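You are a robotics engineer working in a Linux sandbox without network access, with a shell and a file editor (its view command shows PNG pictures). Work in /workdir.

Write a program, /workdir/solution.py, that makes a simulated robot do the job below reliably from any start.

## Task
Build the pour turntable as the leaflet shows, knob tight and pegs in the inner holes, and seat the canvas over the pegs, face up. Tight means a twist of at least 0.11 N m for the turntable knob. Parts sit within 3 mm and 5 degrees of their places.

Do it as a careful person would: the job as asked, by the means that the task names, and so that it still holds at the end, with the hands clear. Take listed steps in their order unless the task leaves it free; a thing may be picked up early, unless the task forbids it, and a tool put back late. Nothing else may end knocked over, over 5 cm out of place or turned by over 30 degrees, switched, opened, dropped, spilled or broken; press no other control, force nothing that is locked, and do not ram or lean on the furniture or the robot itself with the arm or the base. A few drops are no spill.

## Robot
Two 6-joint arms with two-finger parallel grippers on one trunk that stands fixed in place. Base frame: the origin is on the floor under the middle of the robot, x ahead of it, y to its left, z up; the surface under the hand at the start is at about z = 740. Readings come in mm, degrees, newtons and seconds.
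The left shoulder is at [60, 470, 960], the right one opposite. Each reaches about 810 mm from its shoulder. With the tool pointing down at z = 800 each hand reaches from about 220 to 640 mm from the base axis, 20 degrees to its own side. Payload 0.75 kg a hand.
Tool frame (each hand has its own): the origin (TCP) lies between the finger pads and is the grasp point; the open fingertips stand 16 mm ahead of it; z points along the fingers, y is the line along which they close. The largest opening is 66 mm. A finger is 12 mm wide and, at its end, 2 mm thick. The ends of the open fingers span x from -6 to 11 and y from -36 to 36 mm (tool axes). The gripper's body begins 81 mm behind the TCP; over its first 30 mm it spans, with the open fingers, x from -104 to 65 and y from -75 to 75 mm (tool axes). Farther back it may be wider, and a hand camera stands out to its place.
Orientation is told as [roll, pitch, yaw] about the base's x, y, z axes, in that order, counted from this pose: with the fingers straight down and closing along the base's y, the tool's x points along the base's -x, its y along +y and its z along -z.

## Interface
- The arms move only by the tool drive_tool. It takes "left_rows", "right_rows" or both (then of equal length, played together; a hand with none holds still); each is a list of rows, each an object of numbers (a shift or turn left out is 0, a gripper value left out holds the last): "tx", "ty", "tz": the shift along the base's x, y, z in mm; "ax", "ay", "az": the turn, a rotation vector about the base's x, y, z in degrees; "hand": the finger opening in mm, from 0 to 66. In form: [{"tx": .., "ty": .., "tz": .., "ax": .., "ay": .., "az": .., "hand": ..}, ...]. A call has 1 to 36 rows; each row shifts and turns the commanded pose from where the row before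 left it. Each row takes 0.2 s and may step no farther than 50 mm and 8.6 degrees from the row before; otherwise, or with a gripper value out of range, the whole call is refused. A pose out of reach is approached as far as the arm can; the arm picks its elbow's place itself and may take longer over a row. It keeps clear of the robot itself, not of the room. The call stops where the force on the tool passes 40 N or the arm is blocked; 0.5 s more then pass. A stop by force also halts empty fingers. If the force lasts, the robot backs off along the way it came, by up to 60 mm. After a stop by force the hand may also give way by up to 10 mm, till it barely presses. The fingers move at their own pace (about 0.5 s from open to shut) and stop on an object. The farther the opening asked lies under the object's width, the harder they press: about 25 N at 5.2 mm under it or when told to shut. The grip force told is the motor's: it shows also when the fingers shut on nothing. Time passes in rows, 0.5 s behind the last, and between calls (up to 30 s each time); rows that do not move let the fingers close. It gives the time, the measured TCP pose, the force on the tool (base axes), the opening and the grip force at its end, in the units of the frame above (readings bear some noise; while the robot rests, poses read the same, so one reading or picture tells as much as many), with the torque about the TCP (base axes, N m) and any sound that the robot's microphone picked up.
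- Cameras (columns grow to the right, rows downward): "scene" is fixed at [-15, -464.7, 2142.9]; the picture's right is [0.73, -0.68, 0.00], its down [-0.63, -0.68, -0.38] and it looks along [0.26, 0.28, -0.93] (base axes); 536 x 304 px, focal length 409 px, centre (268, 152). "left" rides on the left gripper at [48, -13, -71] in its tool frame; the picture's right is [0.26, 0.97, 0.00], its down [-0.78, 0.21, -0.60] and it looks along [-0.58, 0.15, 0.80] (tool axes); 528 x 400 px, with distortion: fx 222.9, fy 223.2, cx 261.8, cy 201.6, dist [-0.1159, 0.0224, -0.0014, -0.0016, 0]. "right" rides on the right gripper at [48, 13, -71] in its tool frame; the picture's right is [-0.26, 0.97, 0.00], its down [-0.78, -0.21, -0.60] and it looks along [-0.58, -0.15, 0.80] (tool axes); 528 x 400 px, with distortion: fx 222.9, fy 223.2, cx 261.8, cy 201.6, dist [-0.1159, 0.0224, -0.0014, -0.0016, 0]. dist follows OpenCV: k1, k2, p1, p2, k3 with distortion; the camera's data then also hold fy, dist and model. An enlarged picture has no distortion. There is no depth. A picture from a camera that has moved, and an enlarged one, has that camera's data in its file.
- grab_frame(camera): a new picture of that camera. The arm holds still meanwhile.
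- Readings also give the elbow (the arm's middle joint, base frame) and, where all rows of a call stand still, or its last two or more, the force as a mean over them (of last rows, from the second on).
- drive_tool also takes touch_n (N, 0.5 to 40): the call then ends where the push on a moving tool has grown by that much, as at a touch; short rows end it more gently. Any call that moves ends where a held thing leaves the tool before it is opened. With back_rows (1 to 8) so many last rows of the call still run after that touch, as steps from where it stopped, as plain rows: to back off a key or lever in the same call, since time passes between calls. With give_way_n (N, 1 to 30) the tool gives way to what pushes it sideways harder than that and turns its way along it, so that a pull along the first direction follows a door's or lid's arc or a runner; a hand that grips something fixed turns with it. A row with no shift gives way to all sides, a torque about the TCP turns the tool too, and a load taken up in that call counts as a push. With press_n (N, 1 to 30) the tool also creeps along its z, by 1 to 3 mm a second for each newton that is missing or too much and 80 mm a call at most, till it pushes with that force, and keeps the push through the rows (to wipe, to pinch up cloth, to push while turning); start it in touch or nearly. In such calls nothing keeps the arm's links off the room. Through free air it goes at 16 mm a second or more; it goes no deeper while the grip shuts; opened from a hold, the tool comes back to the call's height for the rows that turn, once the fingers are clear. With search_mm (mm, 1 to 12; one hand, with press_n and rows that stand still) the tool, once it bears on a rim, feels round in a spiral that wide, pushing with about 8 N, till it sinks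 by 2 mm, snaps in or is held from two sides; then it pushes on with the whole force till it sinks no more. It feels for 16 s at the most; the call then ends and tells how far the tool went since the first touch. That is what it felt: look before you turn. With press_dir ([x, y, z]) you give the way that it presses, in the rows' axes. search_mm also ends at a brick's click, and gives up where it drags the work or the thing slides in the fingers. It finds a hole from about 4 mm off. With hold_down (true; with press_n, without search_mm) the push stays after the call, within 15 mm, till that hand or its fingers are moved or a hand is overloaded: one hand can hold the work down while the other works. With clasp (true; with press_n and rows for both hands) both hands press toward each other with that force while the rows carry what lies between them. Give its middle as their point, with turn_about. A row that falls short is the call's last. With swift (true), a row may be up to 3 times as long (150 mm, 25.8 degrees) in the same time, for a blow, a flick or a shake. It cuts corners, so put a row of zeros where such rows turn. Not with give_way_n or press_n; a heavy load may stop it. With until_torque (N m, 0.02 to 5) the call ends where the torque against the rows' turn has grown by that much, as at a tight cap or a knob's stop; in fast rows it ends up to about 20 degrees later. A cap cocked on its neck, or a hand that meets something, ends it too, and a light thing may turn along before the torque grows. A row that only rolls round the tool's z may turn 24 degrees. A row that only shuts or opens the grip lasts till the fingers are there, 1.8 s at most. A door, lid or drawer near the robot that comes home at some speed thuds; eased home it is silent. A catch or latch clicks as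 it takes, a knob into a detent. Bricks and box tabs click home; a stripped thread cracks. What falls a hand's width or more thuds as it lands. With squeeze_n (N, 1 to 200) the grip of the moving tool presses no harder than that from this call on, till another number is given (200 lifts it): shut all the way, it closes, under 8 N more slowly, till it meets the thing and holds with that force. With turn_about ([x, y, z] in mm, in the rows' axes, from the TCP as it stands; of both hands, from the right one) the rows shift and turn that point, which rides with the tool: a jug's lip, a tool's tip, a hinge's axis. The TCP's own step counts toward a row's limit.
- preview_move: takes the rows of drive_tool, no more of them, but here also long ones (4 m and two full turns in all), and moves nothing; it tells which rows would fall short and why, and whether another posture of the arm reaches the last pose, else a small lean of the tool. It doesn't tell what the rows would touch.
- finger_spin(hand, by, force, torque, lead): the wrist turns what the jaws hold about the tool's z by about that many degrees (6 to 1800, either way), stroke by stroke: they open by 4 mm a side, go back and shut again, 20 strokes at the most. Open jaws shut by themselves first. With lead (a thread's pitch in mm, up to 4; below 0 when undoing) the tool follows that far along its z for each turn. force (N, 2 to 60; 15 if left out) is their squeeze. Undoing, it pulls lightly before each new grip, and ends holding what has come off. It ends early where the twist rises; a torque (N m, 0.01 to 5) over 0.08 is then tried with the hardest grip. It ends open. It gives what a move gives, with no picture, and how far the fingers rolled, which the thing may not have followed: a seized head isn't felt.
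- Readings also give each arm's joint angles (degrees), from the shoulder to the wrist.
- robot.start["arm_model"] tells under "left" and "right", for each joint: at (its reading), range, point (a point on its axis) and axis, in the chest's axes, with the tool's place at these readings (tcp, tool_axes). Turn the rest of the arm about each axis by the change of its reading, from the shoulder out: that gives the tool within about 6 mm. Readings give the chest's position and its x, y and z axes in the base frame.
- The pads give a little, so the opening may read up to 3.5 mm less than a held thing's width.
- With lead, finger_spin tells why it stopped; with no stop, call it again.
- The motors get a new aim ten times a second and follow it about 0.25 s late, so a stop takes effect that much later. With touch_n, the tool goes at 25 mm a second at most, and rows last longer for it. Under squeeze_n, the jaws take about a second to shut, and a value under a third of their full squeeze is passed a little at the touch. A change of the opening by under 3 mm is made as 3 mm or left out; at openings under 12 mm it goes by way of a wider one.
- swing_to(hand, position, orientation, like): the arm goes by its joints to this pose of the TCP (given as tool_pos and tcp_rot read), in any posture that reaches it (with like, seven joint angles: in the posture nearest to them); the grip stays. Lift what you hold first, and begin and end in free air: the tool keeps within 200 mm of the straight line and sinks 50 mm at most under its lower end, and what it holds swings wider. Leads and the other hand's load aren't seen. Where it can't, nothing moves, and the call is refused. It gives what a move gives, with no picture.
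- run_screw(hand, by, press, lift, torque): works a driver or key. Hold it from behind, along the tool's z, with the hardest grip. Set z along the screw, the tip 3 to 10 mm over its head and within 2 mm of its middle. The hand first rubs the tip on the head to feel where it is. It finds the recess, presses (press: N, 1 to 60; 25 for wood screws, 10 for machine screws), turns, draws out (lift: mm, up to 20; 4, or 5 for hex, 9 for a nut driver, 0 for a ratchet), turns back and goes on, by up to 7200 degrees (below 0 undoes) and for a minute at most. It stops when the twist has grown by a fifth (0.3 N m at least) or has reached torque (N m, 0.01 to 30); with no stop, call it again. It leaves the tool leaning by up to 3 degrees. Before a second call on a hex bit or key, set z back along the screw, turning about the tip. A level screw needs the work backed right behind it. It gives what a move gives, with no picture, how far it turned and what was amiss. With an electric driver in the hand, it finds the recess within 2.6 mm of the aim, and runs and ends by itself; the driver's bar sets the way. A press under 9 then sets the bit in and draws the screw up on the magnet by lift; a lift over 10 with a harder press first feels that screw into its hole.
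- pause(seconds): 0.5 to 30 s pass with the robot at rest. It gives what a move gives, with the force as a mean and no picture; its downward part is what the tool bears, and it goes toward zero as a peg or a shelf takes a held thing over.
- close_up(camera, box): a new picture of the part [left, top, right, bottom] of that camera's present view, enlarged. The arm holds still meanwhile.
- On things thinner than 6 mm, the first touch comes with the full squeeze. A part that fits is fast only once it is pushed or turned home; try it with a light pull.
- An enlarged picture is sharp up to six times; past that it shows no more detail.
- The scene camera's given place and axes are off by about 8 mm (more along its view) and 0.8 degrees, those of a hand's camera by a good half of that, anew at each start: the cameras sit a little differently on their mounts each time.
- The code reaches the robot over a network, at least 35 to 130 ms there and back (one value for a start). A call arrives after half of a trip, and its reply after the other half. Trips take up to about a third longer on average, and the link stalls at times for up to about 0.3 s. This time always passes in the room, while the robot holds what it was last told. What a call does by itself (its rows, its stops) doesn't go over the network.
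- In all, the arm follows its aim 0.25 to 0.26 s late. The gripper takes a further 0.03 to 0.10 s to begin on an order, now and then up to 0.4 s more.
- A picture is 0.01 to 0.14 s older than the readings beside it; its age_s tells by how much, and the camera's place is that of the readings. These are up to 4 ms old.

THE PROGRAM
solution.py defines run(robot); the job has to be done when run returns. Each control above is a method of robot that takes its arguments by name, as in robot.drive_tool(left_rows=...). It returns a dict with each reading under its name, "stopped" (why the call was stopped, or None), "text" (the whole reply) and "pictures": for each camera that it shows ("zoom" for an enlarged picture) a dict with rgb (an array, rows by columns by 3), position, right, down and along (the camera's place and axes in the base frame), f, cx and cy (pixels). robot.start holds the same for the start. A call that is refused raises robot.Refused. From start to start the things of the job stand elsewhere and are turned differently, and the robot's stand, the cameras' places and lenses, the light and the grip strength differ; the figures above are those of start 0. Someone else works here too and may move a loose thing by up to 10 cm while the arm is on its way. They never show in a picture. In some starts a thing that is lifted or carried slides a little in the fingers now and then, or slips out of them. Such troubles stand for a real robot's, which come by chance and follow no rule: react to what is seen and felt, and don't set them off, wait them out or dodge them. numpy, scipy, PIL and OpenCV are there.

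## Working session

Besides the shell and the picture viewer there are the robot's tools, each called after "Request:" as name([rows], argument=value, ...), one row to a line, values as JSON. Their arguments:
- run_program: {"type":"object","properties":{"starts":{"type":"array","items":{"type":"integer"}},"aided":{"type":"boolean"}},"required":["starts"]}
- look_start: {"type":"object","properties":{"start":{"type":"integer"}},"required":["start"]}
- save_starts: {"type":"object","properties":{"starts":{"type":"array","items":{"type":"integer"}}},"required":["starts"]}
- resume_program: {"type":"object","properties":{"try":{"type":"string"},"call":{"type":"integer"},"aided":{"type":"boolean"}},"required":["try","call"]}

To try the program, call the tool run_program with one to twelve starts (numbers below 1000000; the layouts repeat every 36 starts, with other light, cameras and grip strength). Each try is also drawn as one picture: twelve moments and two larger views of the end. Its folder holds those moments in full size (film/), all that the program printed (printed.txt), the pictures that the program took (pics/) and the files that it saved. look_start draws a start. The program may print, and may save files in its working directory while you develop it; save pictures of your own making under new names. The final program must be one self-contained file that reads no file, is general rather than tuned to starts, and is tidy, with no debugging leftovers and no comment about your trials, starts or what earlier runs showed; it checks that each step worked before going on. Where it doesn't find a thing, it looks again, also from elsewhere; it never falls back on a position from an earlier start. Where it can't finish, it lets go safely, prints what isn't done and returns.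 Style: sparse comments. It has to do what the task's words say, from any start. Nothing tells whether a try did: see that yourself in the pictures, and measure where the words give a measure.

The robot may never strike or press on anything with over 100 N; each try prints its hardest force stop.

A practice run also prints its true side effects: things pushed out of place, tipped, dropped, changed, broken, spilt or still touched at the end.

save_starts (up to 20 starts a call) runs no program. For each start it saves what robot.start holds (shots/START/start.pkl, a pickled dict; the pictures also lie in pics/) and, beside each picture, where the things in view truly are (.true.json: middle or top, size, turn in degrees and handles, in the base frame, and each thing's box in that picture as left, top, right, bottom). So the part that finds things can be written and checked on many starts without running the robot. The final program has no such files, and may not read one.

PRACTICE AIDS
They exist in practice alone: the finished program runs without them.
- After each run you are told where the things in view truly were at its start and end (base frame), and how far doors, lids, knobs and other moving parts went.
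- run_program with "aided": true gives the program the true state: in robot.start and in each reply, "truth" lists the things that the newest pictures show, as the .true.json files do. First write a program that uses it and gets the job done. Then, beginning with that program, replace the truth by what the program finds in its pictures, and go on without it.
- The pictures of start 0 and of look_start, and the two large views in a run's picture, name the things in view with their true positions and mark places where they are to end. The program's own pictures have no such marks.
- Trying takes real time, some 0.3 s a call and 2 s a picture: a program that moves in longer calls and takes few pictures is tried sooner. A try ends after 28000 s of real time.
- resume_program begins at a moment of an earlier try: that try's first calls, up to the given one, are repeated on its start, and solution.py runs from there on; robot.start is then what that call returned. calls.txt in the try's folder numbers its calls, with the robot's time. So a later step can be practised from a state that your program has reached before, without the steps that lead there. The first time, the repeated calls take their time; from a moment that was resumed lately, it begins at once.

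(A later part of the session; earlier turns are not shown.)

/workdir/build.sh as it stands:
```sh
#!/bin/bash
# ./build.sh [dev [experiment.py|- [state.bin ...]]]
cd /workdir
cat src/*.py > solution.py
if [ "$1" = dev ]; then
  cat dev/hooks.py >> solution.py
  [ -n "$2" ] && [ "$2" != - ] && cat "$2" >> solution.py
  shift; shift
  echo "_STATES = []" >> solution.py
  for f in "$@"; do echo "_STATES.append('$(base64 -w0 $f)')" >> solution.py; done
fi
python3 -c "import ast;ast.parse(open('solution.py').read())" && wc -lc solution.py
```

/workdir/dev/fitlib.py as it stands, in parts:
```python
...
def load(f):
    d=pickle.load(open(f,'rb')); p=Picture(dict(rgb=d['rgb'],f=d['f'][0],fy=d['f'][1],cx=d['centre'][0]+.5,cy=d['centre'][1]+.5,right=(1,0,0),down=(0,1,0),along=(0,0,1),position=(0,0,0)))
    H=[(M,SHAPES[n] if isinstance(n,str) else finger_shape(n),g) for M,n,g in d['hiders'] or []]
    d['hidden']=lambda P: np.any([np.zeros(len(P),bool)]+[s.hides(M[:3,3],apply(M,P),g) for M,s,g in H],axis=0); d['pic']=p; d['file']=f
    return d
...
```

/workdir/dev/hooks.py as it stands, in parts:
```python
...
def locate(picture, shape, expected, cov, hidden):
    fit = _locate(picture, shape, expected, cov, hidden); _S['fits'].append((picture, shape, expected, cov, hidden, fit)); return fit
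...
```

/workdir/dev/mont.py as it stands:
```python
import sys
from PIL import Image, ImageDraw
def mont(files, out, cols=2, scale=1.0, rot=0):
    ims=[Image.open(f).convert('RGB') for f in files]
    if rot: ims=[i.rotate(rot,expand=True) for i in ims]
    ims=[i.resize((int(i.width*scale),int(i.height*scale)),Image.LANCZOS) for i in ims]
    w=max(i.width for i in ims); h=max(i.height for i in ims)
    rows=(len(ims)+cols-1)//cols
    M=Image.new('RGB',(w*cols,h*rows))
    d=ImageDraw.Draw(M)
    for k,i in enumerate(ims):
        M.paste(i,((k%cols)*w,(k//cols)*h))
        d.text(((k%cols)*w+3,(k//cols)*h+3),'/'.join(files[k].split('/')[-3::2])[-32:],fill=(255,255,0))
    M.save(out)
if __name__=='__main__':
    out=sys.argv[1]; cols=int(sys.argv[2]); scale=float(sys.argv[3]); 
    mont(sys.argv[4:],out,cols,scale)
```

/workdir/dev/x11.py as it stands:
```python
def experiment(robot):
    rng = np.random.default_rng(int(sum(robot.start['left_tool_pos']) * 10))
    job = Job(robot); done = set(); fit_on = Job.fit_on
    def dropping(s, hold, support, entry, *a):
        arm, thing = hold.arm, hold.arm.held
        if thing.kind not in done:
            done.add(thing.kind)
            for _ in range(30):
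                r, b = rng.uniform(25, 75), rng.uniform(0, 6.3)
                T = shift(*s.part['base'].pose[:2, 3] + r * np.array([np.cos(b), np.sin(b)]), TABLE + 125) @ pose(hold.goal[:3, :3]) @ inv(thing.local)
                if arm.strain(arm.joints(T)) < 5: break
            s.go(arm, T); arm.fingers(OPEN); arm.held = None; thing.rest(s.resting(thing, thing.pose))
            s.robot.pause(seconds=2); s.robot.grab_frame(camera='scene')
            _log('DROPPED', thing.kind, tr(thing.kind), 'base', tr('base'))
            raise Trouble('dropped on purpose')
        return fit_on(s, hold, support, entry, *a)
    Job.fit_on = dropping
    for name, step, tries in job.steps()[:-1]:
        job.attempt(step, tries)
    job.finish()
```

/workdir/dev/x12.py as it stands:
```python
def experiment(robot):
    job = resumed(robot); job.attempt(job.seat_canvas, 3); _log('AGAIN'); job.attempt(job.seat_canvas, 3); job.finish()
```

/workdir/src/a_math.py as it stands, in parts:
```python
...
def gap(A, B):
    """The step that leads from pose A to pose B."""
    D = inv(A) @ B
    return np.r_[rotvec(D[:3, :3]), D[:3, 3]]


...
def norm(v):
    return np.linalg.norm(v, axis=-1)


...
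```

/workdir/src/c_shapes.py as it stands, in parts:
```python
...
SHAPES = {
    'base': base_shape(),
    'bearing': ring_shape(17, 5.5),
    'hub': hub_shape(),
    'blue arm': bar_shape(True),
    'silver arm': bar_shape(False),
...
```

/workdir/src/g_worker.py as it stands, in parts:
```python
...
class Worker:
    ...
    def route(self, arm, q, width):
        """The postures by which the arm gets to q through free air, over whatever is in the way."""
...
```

```bash
cd /workdir && ./build.sh dev dev/x12.py runs/045_start45/state_0703.bin; grep -c . runs/045_start45/calls.txt; sed -n '703,704p' runs/045_start45/calls.txt
```

```text
  2512 205424 solution.py
761
703 886.0 s close_up
704 892.6 s drive_tool
```

Request:
resume_program(try="runs/045_start45", call=703, aided=true)

```text
start 45: the program ran to its end; ended at 1149 s after 226 calls; force stops 0; side effects: none; picture: runs/049_start45/film.png
truly, at the start (base frame, mm): turntable base middle [567.0, -87.0, 790.0], turned 49.0 degrees; thrust bearing middle [399.0, -178.0, 746.0], turned 157.0 degrees; turntable hub middle [635.0, -325.0, 756.0], turned -57.0 degrees; blue turntable arm middle [327.0, -435.0, 746.0], turned -101.0 degrees; silver turntable arm middle [399.0, -439.0, 746.0], turned -89.0 degrees; brass collar middle [454.0, -408.0, 746.0], turned 163.0 degrees; canvas peg middle [416.0, 373.0, 762.0], turned 153.0 degrees; canvas peg middle [287.0, 237.0, 762.0], turned 43.0 degrees; canvas peg middle [352.0, 80.0, 762.0], turned -171.0 degrees; canvas peg middle [434.0, -264.0, 762.0], turned -6.0 degrees; class canvas middle [515.0, 210.0, 793.0], turned -90.0 degrees; turntable knob middle [640.0, -481.0, 747.0], turned -16.0 degrees
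truly, at the end (base frame, mm): turntable base middle [446.0, -65.0, 790.0], turned 24.0 degrees; thrust bearing middle [446.0, -64.0, 775.0], turned 155.0 degrees; turntable hub middle [445.0, -64.0, 797.0], turned -29.0 degrees; blue turntable arm middle [445.0, -64.0, 813.0], turned 151.0 degrees; silver turntable arm middle [446.0, -64.0, 813.0], turned -120.0 degrees; canvas peg middle [364.0, -20.0, 830.0], turned -179.0 degrees; canvas peg middle [491.0, 16.0, 830.0], turned -35.0 degrees; canvas peg middle [400.0, -144.0, 830.0], turned -171.0 degrees; canvas peg middle [527.0, -108.0, 830.0], turned 144.0 degrees; class canvas middle [446.0, -64.0, 852.0], turned -74.0 degrees
```

```bash
cd /workdir && grep -v "plan\|swing" runs/049_start45/log.txt | cut -c1-150 | grep "seated\|AGAIN\|TROUBLE\|measure\|FAILED\|STOP"; ./build.sh dev
```

```text
 733  measure_seat [442.7 -63.2 842.6] 15.8 [([446.0, -64.0, 813.0], 151.0, 0), ([365.0, -19.0, 830.0], -180.0, 1), ([490.0, 16.0, 830.0], -34.0, 2), 
 756  seated [2.  0.6] [ 0.   0.3  0.2 -0.2 -0.5 -1.6] [([444.0, -67.0, 857.0], -74.0, 3), ([446.0, -65.0, 790.0], 24.0, 0)]
 756  seated [2.  0.6] [ 0.   0.3  0.2 -0.2 -0.5 -1.6] [([444.0, -67.0, 857.0], -74.0, 3), ([446.0, -65.0, 790.0], 24.0, 0)]
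 756  seated [2.  0.6] [ 0.   0.3  0.2 -0.2 -0.5 -1.6] [([444.0, -67.0, 857.0], -74.0, 3), ([446.0, -65.0, 790.0], 24.0, 0)]
 756  seated [2.  0.6] [ 0.   0.3  0.2 -0.2 -0.5 -1.6] [([444.0, -67.0, 857.0], -74.0, 3), ([446.0, -65.0, 790.0], 24.0, 0)]
 760  seated [0.4 2.7] [ 0.1 -0.2  0.1 -1.9 -1.9  0. ] [([444.0, -67.0, 852.0], -74.0, 0), ([446.0, -65.0, 790.0], 24.0, 0)]
 786  measure_seat [442.8 -62.9 842.6] 15.7 [([445.0, -64.0, 813.0], 151.0, 0), ([365.0, -19.0, 830.0], -180.0, 1), ([491.0, 16.0, 830.0], -34.0, 2), 
 812  seated [4.3 4.6] [-0.4 -0.7  0.1  1.2  4.5 -3. ] [([444.0, -62.0, 857.0], -74.0, 2), ([446.0, -65.0, 790.0], 24.0, 0)]
 836  seated [7.2 1.6] [ 0.4  2.7 -0.1 -1.6 -0.2  3.8] [([444.0, -65.0, 857.0], -74.0, 3), ([446.0, -65.0, 790.0], 24.0, 0)]
 859  seated [2.  1.2] [ 0.3 -0.1  0.2 -1.  -0.7 -1.5] [([445.0, -65.0, 852.0], -74.0, 0), ([446.0, -65.0, 790.0], 24.0, 0)]
 859  seated [2.  1.2] [ 0.3 -0.1  0.2 -1.  -0.7 -1.5] [([445.0, -65.0, 852.0], -74.0, 0), ([446.0, -65.0, 790.0], 24.0, 0)]
 865  seated [0.6 0.6] [ 0.1 -0.3  0.1  0.5 -0.4 -0.2] [([446.0, -65.0, 853.0], -74.0, 0), ([446.0, -65.0, 790.0], 24.0, 0)]
 865  seated [0.6 0.6] [ 0.1 -0.3  0.1  0.5 -0.4 -0.2] [([446.0, -65.0, 853.0], -74.0, 0), ([446.0, -65.0, 790.0], 24.0, 0)]
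 869  seated [0.4 0.7] [ 0.1 -0.2  0.   0.6 -0.4 -0. ] [([446.0, -65.0, 852.0], -74.0, 0), ([446.0, -65.0, 790.0], 24.0, 0)]
 869 AGAIN
 897  measure_seat [442.9 -63.  842.6] 15.9 [([445.0, -64.0, 813.0], 151.0, 0), ([364.0, -20.0, 830.0], -179.0, 1), ([491.0, 16.0, 830.0], -35.0, 2), 
 921  seated [1.7 1.5] [0.1 1.  0.2 0.3 1.5 0.5] [([445.0, -63.0, 854.0], -74.0, 1), ([446.0, -65.0, 790.0], 24.0, 0)]
 921  seated [1.7 1.5] [0.1 1.  0.2 0.3 1.5 0.5] [([445.0, -63.0, 854.0], -74.0, 1), ([446.0, -65.0, 790.0], 24.0, 0)]
 923  seated [2.1 0.7] [0.  0.9 0.2 0.3 0.7 1. ] [([446.0, -64.0, 855.0], -74.0, 1), ([446.0, -65.0, 790.0], 24.0, 0)]
 923  seated [2.1 0.7] [0.  0.9 0.2 0.3 0.7 1. ] [([446.0, -64.0, 855.0], -74.0, 1), ([446.0, -65.0, 790.0], 24.0, 0)]
 927  seated [0.5 0.9] [ 0.1 -0.2  0.1  0.6  0.7 -0.1] [([446.0, -64.0, 852.0], -74.0, 0), ([446.0, -65.0, 790.0], 24.0, 0)]
  2509 129602 solution.py
```

```bash
cd /workdir && sed -n '/733  measure_seat/,/ 760  seated/p' runs/049_start45/log.txt | cut -c1-150 | grep -v seated; python3 dev/mont.py /tmp/m.png 2 0.7 runs/049_start45/ov/0736_canvas.jpg runs/049_start45/ov/0756_canvas.jpg; sed -n 1,12p dev/fitlib.py
```

```text
 733  measure_seat [442.7 -63.2 842.6] 15.8 [([446.0, -64.0, 813.0], 151.0, 0), ([365.0, -19.0, 830.0], -180.0, 1), ([490.0, 16.0, 830.0], -34.0, 2), 
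 736  see r canvas share 0.92 n 164 d 239 off 3.7 err [-0.2 -2.3 -7.1] yaw -0.5 tilt 1.6/1
 739  creep -> -0.0 n 3 entry: lat 3.3 1.1 ang 0.8 F0 1.5 after: maxlat 1.1 maxFxy 6.6 maxF 0.0 end F 0.8 2.3 1.9
 740  see r canvas share 0.91 n 166 d 242 off 5.3 err [-1.6  3.3 -7.3] yaw -0.1 tilt 0.7/3
 746  creep -> -0.6 n 6 entry: lat 1.0 0.6 1.1 ang 0.3 F0 2.0 after: maxlat 1.1 maxFxy 4.5 maxF 0.0 end F 2.1 2.0 2.7
 747  see r canvas share 0.90 n 167 d 251 off 1.0 err [-1.4  3.9 -8.3] yaw -0.1 tilt 0.2/2
 755  creep -> -0.2 n 8 entry: lat 1.2 0.7 ang 0.2 F0 2.8 after: maxlat 0.9 maxFxy 6.4 maxF 4.2 end F 4.2 1.5 2.2
 756  see r canvas share 0.92 n 172 d 261 off 0.8 err [-1.3  3.3 -7.5] yaw -0.1 tilt 0.3/3
 760  see r canvas share 0.97 n 171 d 259 off 2.7 err [-2.7  1.5 -0.9] yaw -0.1 tilt 0.3/0
import pickle,glob,sys
exec(''.join(open(f).read() for f in sorted(glob.glob('/workdir/src/[a-c]_*.py'))))
np.set_printoptions(precision=2,suppress=True,linewidth=200)
def load(f):
    d=pickle.load(open(f,'rb')); p=Picture(dict(rgb=d['rgb'],f=d['f'][0],fy=d['f'][1],cx=d['centre'][0]+.5,cy=d['centre'][1]+.5,right=(1,0,0),down=(0,1,0),along=(0,0,1),position=(0,0,0)))
    H=[(M,SHAPES[n] if isinstance(n,str) else finger_shape(n),g) for M,n,g in d['hiders'] or []]
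    d['hidden']=lambda P: np.any([np.zeros(len(P),bool)]+[s.hides(M[:3,3],apply(M,P),g) for M,s,g in H],axis=0); d['pic']=p; d['file']=f
    return d
def refit(d,shape,reach=6): return Fit(d['pic'],shape,d['pose'],d['expected'],np.linalg.inv(d['cov']),d['hidden'],reach)
def tune(ds,make,x,steps,rounds=2):
    x=list(x); sc=lambda x:np.mean([refit(d,make(*x)).share for d in ds]); best=sc(x); print('start',best)
    for r in range(rounds):
```

View /tmp/m.png

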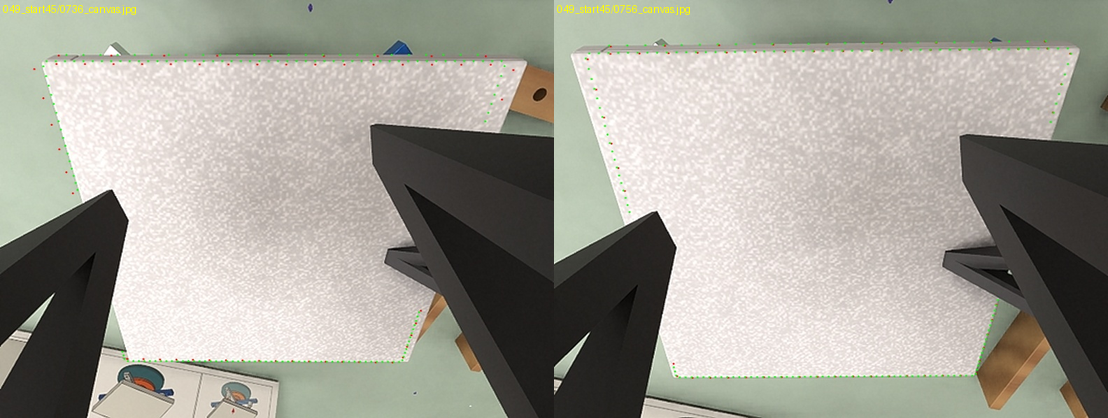

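```bash
cd /workdir && cat > /tmp/t15.py <<'E'
exec(open('/workdir/dev/fitlib.py').read())
import re
cases = []
for run in sorted(glob.glob('/workdir/runs/04[59]_*')) + sorted(glob.glob('/workdir/runs/037_*')):
    after = False
    for l in open(run + '/log.txt'):
        after |= 'measure_seat' in l
        m = re.match(r'\s*(\d+)\s+see . canvas share ([\d.]+) .* err \[(.*?)\] yaw (\S+) tilt (\S+)/(\d+)', l)
        if m: cases.append((f'{run}/ov/{int(m[1]):04d}_canvas.pkl', after, float(m[3].split()[2])))
bad = [c for c in cases if c[1] and abs(c[2]) > 3]; good = [c for c in cases if c[1] and abs(c[2]) <= 1.5][::4]; early = [c for c in cases if not c[1]][::6]
print(len([c for c in cases if c[1]]), len(bad), len(good), len(early))
def variant(name, d):
    p = d['pic']; p.edge_maps = {}
    rgb = p.rgb
    if name.startswith('med'): rgb = cv2.medianBlur(rgb, int(name[3:]))
    if name.startswith('bil'): rgb = cv2.bilateralFilter(cv2.bilateralFilter(rgb, 11, int(name[3:]), 5), 11, int(name[3:]), 5)
    p.smooth = cv2.GaussianBlur(np.sqrt(rgb.astype(np.float32) + 4), (0, 0), 0.9)
    f = locate(p, SHAPES['canvas'], d['expected'], d['cov'], d['hidden'])
    return (gap(d['pose'], f.pose @ np.eye(4))[3:], f.share) if f else (np.full(3, 99), 0)
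for group, cs in (('bad', bad), ('good', good), ('early', early)):
    ds = [load(c[0]) for c in cs]
    for name in sys.argv[1:]:
        r = [variant(name, d) for d in ds]; ez = np.array([c[2] + x[0][2] for c, x in zip(cs, r)]); sh = np.array([x[1] for x in r])
        print(group, name, 'z err med %.1f  p90 %.1f n>3: %d' % (np.median(ez), np.percentile(np.abs(ez), 90), (np.abs(ez) > 3).sum()), 'xy moved p90 %.1f' % np.percentile([norm(x[0][:2]) for x in r], 90), 'share med %.2f min %.2f' % (np.median(sh), sh.min()), flush=True)
E
python3 /tmp/t15.py none med7 med11 bil40 2>&1 | grep -v Warn
```

```text
135 27 20 23
bad none z err med -6.4  p90 8.3 n>3: 27 xy moved p90 0.0 share med 0.91 min 0.87
bad med7 z err med -2.2  p90 8.4 n>3: 10 xy moved p90 4.5 share med 0.83 min 0.64
bad med11 z err med -2.2  p90 3.8 n>3: 5 xy moved p90 4.5 share med 0.82 min 0.65
bad bil40 z err med -2.2  p90 3.7 n>3: 5 xy moved p90 4.4 share med 0.85 min 0.82
good none z err med -0.3  p90 1.2 n>3: 0 xy moved p90 0.0 share med 0.96 min 0.86
good med7 z err med -0.3  p90 1.2 n>3: 0 xy moved p90 0.1 share med 0.93 min 0.78
good med11 z err med -0.3  p90 1.2 n>3: 0 xy moved p90 0.1 share med 0.90 min 0.74
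good bil40 z err med -0.4  p90 1.2 n>3: 0 xy moved p90 0.1 share med 0.94 min 0.79
early none z err med 0.0  p90 5.8 n>3: 6 xy moved p90 0.0 share med 0.96 min 0.85
early med7 z err med -0.1  p90 5.8 n>3: 6 xy moved p90 0.3 share med 0.93 min 0.83
early med11 z err med -0.1  p90 5.8 n>3: 6 xy moved p90 0.5 share med 0.90 min 0.82
early bil40 z err med -0.1  p90 5.9 n>3: 6 xy moved p90 0.3 share med 0.93 min 0.85
```

```bash
cd /workdir && sed -i "s|        print(group, name|        if group == 'bad': print([(c[0].split('/')[3][4:], round(c[2]), round(e, 1), round(s, 2)) for c, e, s in zip(cs, ez.tolist(), sh.tolist()) if abs(e) > 2.5])\n        print(group, name|" /tmp/t15.py && python3 /tmp/t15.py bil40 bil70 2>&1 | grep -v Warn | sed 's/np.float64//g'
```

```text
135 27 20 23
[('start45', -7, -2.7, 0.85), ('start56', -4, -2.5, 0.91), ('start45', -4, -3.8, 0.95), ('start45', -4, -3.7, 0.86), ('start45', -9, -3.1, 0.85), ('start45', -9, -2.7, 0.85), ('start45', -4, -4.0, 0.94), ('start45', -4, -3.8, 0.83)]
bad bil40 z err med -2.2  p90 3.7 n>3: 5 xy moved p90 4.4 share med 0.85 min 0.82
[('start45', -7, -2.7, 0.85), ('start56', -4, -2.5, 0.9), ('start45', -4, -3.8, 0.94), ('start45', -4, -3.7, 0.84), ('start45', -9, -3.1, 0.85), ('start45', -8, -8.3, 0.8), ('start45', -9, -2.7, 0.85), ('start45', -4, -4.0, 0.94), ('start45', -4, -3.8, 0.8), ('start55', -4, -2.7, 0.72)]
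bad bil70 z err med -2.2  p90 3.8 n>3: 6 xy moved p90 4.5 share med 0.85 min 0.72
good bil40 z err med -0.4  p90 1.2 n>3: 0 xy moved p90 0.1 share med 0.94 min 0.79
good bil70 z err med -0.4  p90 1.2 n>3: 0 xy moved p90 0.1 share med 0.93 min 0.77
early bil40 z err med -0.1  p90 5.9 n>3: 6 xy moved p90 0.3 share med 0.93 min 0.85
early bil70 z err med -0.0  p90 5.9 n>3: 6 xy moved p90 0.2 share med 0.92 min 0.85
```

```bash
cd /workdir && cat build.sh && wc -l src/*.py && cat src/b_vision.py && cat /tmp/t15.py
```

```text
#!/bin/bash
# ./build.sh [dev [experiment.py|- [state.bin ...]]]
cd /workdir
cat src/*.py > solution.py
if [ "$1" = dev ]; then
  cat dev/hooks.py >> solution.py
  [ -n "$2" ] && [ "$2" != - ] && cat "$2" >> solution.py
  shift; shift
  echo "_STATES = []" >> solution.py
  for f in "$@"; do echo "_STATES.append('$(base64 -w0 $f)')" >> solution.py; done
fi
python3 -c "import ast;ast.parse(open('solution.py').read())" && wc -lc solution.py
   137 src/a_math.py
   132 src/b_vision.py
   192 src/c_shapes.py
   152 src/d_survey.py
   152 src/e_world.py
   248 src/f_arm.py
   426 src/g_worker.py
   294 src/h_handle.py
   395 src/i_job.py
   211 src/j_canvas.py
  2339 total


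# ---------------------------------------------------------------- pictures and outline fitting

class Picture:
    """An enlarged, undistorted picture."""

    def __init__(self, data):
        self.rgb = np.asarray(data['rgb'])
        self.size = np.array(self.rgb.shape[1::-1])
        self.f = np.array([data['f'], data.get('fy', data['f'])])
        self.centre = np.array([data['cx'], data['cy']]) - 0.5
        self.told = axes_pose(data['right'], data['down'], data['along'], data['position'])
        self.smooth = cv2.GaussianBlur(np.sqrt(self.rgb.astype(np.float32) + 4), (0, 0), 0.9)
        self.edge_maps = {}

    def project(self, P):
        return P[..., :2] / np.maximum(P[..., 2:], 1.0) * self.f + self.centre

    def holds(self, uv, margin=4):
        return ((uv > margin) & (uv < self.size - 1 - margin)).all(-1)

    def outline(self, T, P, D):
        """Pixels and normals of edge points P that run along D."""
        C = apply(T, P)
        uv = self.project(C)
        return uv, unit(self.project(C + 0.05 * D @ T[:3, :3].T) - uv)[:, ::-1] * (1, -1)

    def edges(self, uv, normal, reach):
        """Offset along each normal, and strength, of the likeliest edge."""
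        t = np.arange(-reach - 2, reach + 2.01, 0.5)
        lines = uv[:, None] + t[:, None] * normal[:, None]
        along = normal[:, None, ::-1] * (1, -1)
        profile = np.mean([cv2.remap(self.smooth, (lines + k * along).astype(np.float32), None, cv2.INTER_CUBIC,
                                     borderMode=cv2.BORDER_REPLICATE) for k in (-2, 0, 2)], 0)
        g = norm(profile[:, 2:] - profile[:, :-2])
        peak = (g[:, 1:-1] >= g[:, :-2]) & (g[:, 1:-1] > g[:, 2:])
        score = peak * np.sqrt(g[:, 1:-1]) * np.exp(-0.5 * (t[2:-2] / (0.8 * reach)) ** 2)
        i, k = score.argmax(1) + 1, np.arange(len(uv))
        a, b, c = g[k, i - 1], g[k, i], g[k, i + 1]
        found = score.max(1) > 0
        return found * (t[i + 1] + 0.25 * (a - c) / np.minimum(a - 2 * b + c, -1e-6)), found * b

    def edge_map(self, cell):
        """Edge strength in twelve directions on a grid of that many pixels."""
        if cell not in self.edge_maps:
            w, h = self.size // cell
            small = cv2.resize(self.smooth[:h * cell, :w * cell], (w, h), interpolation=cv2.INTER_AREA)
            small = cv2.GaussianBlur(small, (0, 0), 0.7)
            gx, gy = (cv2.Sobel(small, cv2.CV_32F, a, 1 - a) / 8 for a in (1, 0))
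            xx, xy, yy = (gx * gx).sum(2), (gx * gy).sum(2), (gy * gy).sum(2)
            maps = []
            for u, v in zip(np.cos(np.arange(12) * np.pi / 12), np.sin(np.arange(12) * np.pi / 12)):
                across = np.maximum(xx * u * u + 2 * xy * u * v + yy * v * v, 0)
                g = np.maximum(np.sqrt(across) - 1.5 * np.sqrt(np.maximum(xx + yy - across, 0)), 0)
                maps.append(g / (g + 0.2))
            self.edge_maps[cell] = np.array(maps, np.float32)
        return self.edge_maps[cell]


class Fit:
    """A shape's pose in the camera's frame, drawn onto the edges of a picture."""

    def __init__(self, picture, shape, T, expected, prior, hidden, reach):
        self.share, self.count, self.info = 0.0, 0, np.zeros((6, 6))
        tolerance = np.hypot(0.9, 0.2 * picture.f[0] / norm(T[:3, 3]))
        for reach in np.geomspace(max(reach, 3 * tolerance), 2 * tolerance, 5):
            P, D = shape.seen_from(inv(T)[:3, 3])
            uv, normal = picture.outline(T, P, D)
            keep = picture.holds(uv) & ~hidden(apply(T, P))
            if keep.sum() < 20:
                return
            P, uv, normal = P[keep], uv[keep], normal[keep]
            offset, strength = picture.edges(uv, normal, reach)
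            target = uv + offset[:, None] * normal
            for k in range(4):
                C = apply(T, P)
                miss = ((picture.project(C) - target) * normal).sum(1)
                g = normal * picture.f / C[:, 2:]
                g = np.c_[g, -(g * C[:, :2]).sum(1) / C[:, 2]] @ T[:3, :3]
                J = np.c_[np.cross(P, g), g]
                scale = max(tolerance / 2, reach / 3 / (1 + k))
                weight = 0.3 * np.clip(strength / 0.2, 0, 1) / (scale ** 2 + miss ** 2)
                self.info = J.T @ (weight[:, None] * J)
                T = T @ step(-np.linalg.solve(self.info + prior, J.T @ (weight * miss) + prior @ gap(expected, T)))
        off = gap(expected, T)
        self.pose, self.count = T, len(P)
        self.share = np.mean(np.clip(strength / 0.12, 0, 1) ** 2 * np.exp(-0.5 * (miss / tolerance) ** 2))
        self.share -= 0.003 * off @ prior @ off


def slide_match(picture, uv, normal, cell, cells):
    """Best score, and shift in pixels, of an outline that is slid over the edge map."""
    maps = picture.edge_map(cell)
    ij = np.round((uv + 0.5) / cell - 0.5).astype(int)
    ways = np.round(np.arctan2(normal[:, 1], normal[:, 0]) / np.pi * 12).astype(int) % 12
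    d = np.arange(-cells, cells + 1)
    rows, cols = np.clip(ij[:, 1:] + d, 0, maps.shape[1] - 1), np.clip(ij[:, :1] + d, 0, maps.shape[2] - 1)
    score = maps[ways[:, None, None], rows[:, :, None], cols[:, None, :]].mean(0)
    score -= 0.03 * (d[:, None] ** 2 + d ** 2) / cells ** 2
    j, i = np.unravel_index(score.argmax(), score.shape)
    return score[j, i], np.array([d[i], d[j]]) * cell


def locate(picture, shape, expected, cov, hidden):
    """The best Fit within the spread cov of the expected pose, or None."""
    P, D = shape.seen_from(inv(expected)[:3, 3])
    uv = picture.project(apply(expected, P))
    keep = picture.holds(uv, -20) & ~hidden(apply(expected, P))
    if keep.sum() < 20:
        return None
    keep = np.flatnonzero(keep)[::1 + keep.sum() // 160]
    P, D, uv = P[keep], D[keep], uv[keep]
    draws = np.random.default_rng(0).normal(size=(150, 6)) @ np.linalg.cholesky(cov).T * 1.2
    draws[0] = 0
    poses = [expected @ step(x) for x in draws]
    moves = np.array([picture.project(apply(T, P)) - uv for T in poses])
    shifts = moves.mean(1)
    radius = 2.6 * shifts.std(0).max() + 5
    warp = np.sqrt((norm(moves - shifts[:, None]) ** 2).mean())
    cell = int(np.clip(max(radius / 28, warp / 4), 2, 5))
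    trials = []
    for T, moved in list(zip(poses, shifts))[:int(np.clip(10 * (warp / cell) ** 2, 6, 150))]:
        at, normal = picture.outline(T, P, D)
        score, slid = slide_match(picture, at - moved, normal, cell, int(min(radius, 240) / cell) + 1)
        depth = apply(T, P)[:, 2].mean()
        trials.append((score, shift(*((slid - moved) / picture.f * depth)) @ T))
    trials.sort(key=lambda trial: -trial[0])
    prior = np.linalg.inv(cov)
    best = max((Fit(picture, shape, T, expected, prior, hidden, 3 * cell) for _, T in trials[:5]),
               key=lambda fit: fit.share)
    return best if best.share > 0 else None
exec(open('/workdir/dev/fitlib.py').read())
import re
cases = []
for run in sorted(glob.glob('/workdir/runs/04[59]_*')) + sorted(glob.glob('/workdir/runs/037_*')):
    after = False
    for l in open(run + '/log.txt'):
        after |= 'measure_seat' in l
        m = re.match(r'\s*(\d+)\s+see . canvas share ([\d.]+) .* err \[(.*?)\] yaw (\S+) tilt (\S+)/(\d+)', l)
        if m: cases.append((f'{run}/ov/{int(m[1]):04d}_canvas.pkl', after, float(m[3].split()[2])))
bad = [c for c in cases if c[1] and abs(c[2]) > 3]; good = [c for c in cases if c[1] and abs(c[2]) <= 1.5][::4]; early = [c for c in cases if not c[1]][::6]
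print(len([c for c in cases if c[1]]), len(bad), len(good), len(early))
def variant(name, d):
    p = d['pic']; p.edge_maps = {}
    rgb = p.rgb
    if name.startswith('med'): rgb = cv2.medianBlur(rgb, int(name[3:]))
    if name.startswith('bil'): rgb = cv2.bilateralFilter(cv2.bilateralFilter(rgb, 11, int(name[3:]), 5), 11, int(name[3:]), 5)
    p.smooth = cv2.GaussianBlur(np.sqrt(rgb.astype(np.float32) + 4), (0, 0), 0.9)
    f = locate(p, SHAPES['canvas'], d['expected'], d['cov'], d['hidden'])
    return (gap(d['pose'], f.pose @ np.eye(4))[3:], f.share) if f else (np.full(3, 99), 0)
for group, cs in (('bad', bad), ('good', good), ('early', early)):
    ds = [load(c[0]) for c in cs]
    for name in sys.argv[1:]:
        r = [variant(name, d) for d in ds]; ez = np.array([c[2] + x[0][2] for c, x in zip(cs, r)]); sh = np.array([x[1] for x in r])
        if group == 'bad': print([(c[0].split('/')[3][4:], round(c[2]), round(e, 1), round(s, 2)) for c, e, s in zip(cs, ez.tolist(), sh.tolist()) if abs(e) > 2.5])
        print(group, name, 'z err med %.1f  p90 %.1f n>3: %d' % (np.median(ez), np.percentile(np.abs(ez), 90), (np.abs(ez) > 3).sum()), 'xy moved p90 %.1f' % np.percentile([norm(x[0][:2]) for x in r], 90), 'share med %.2f min %.2f' % (np.median(sh), sh.min()), flush=True)
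```

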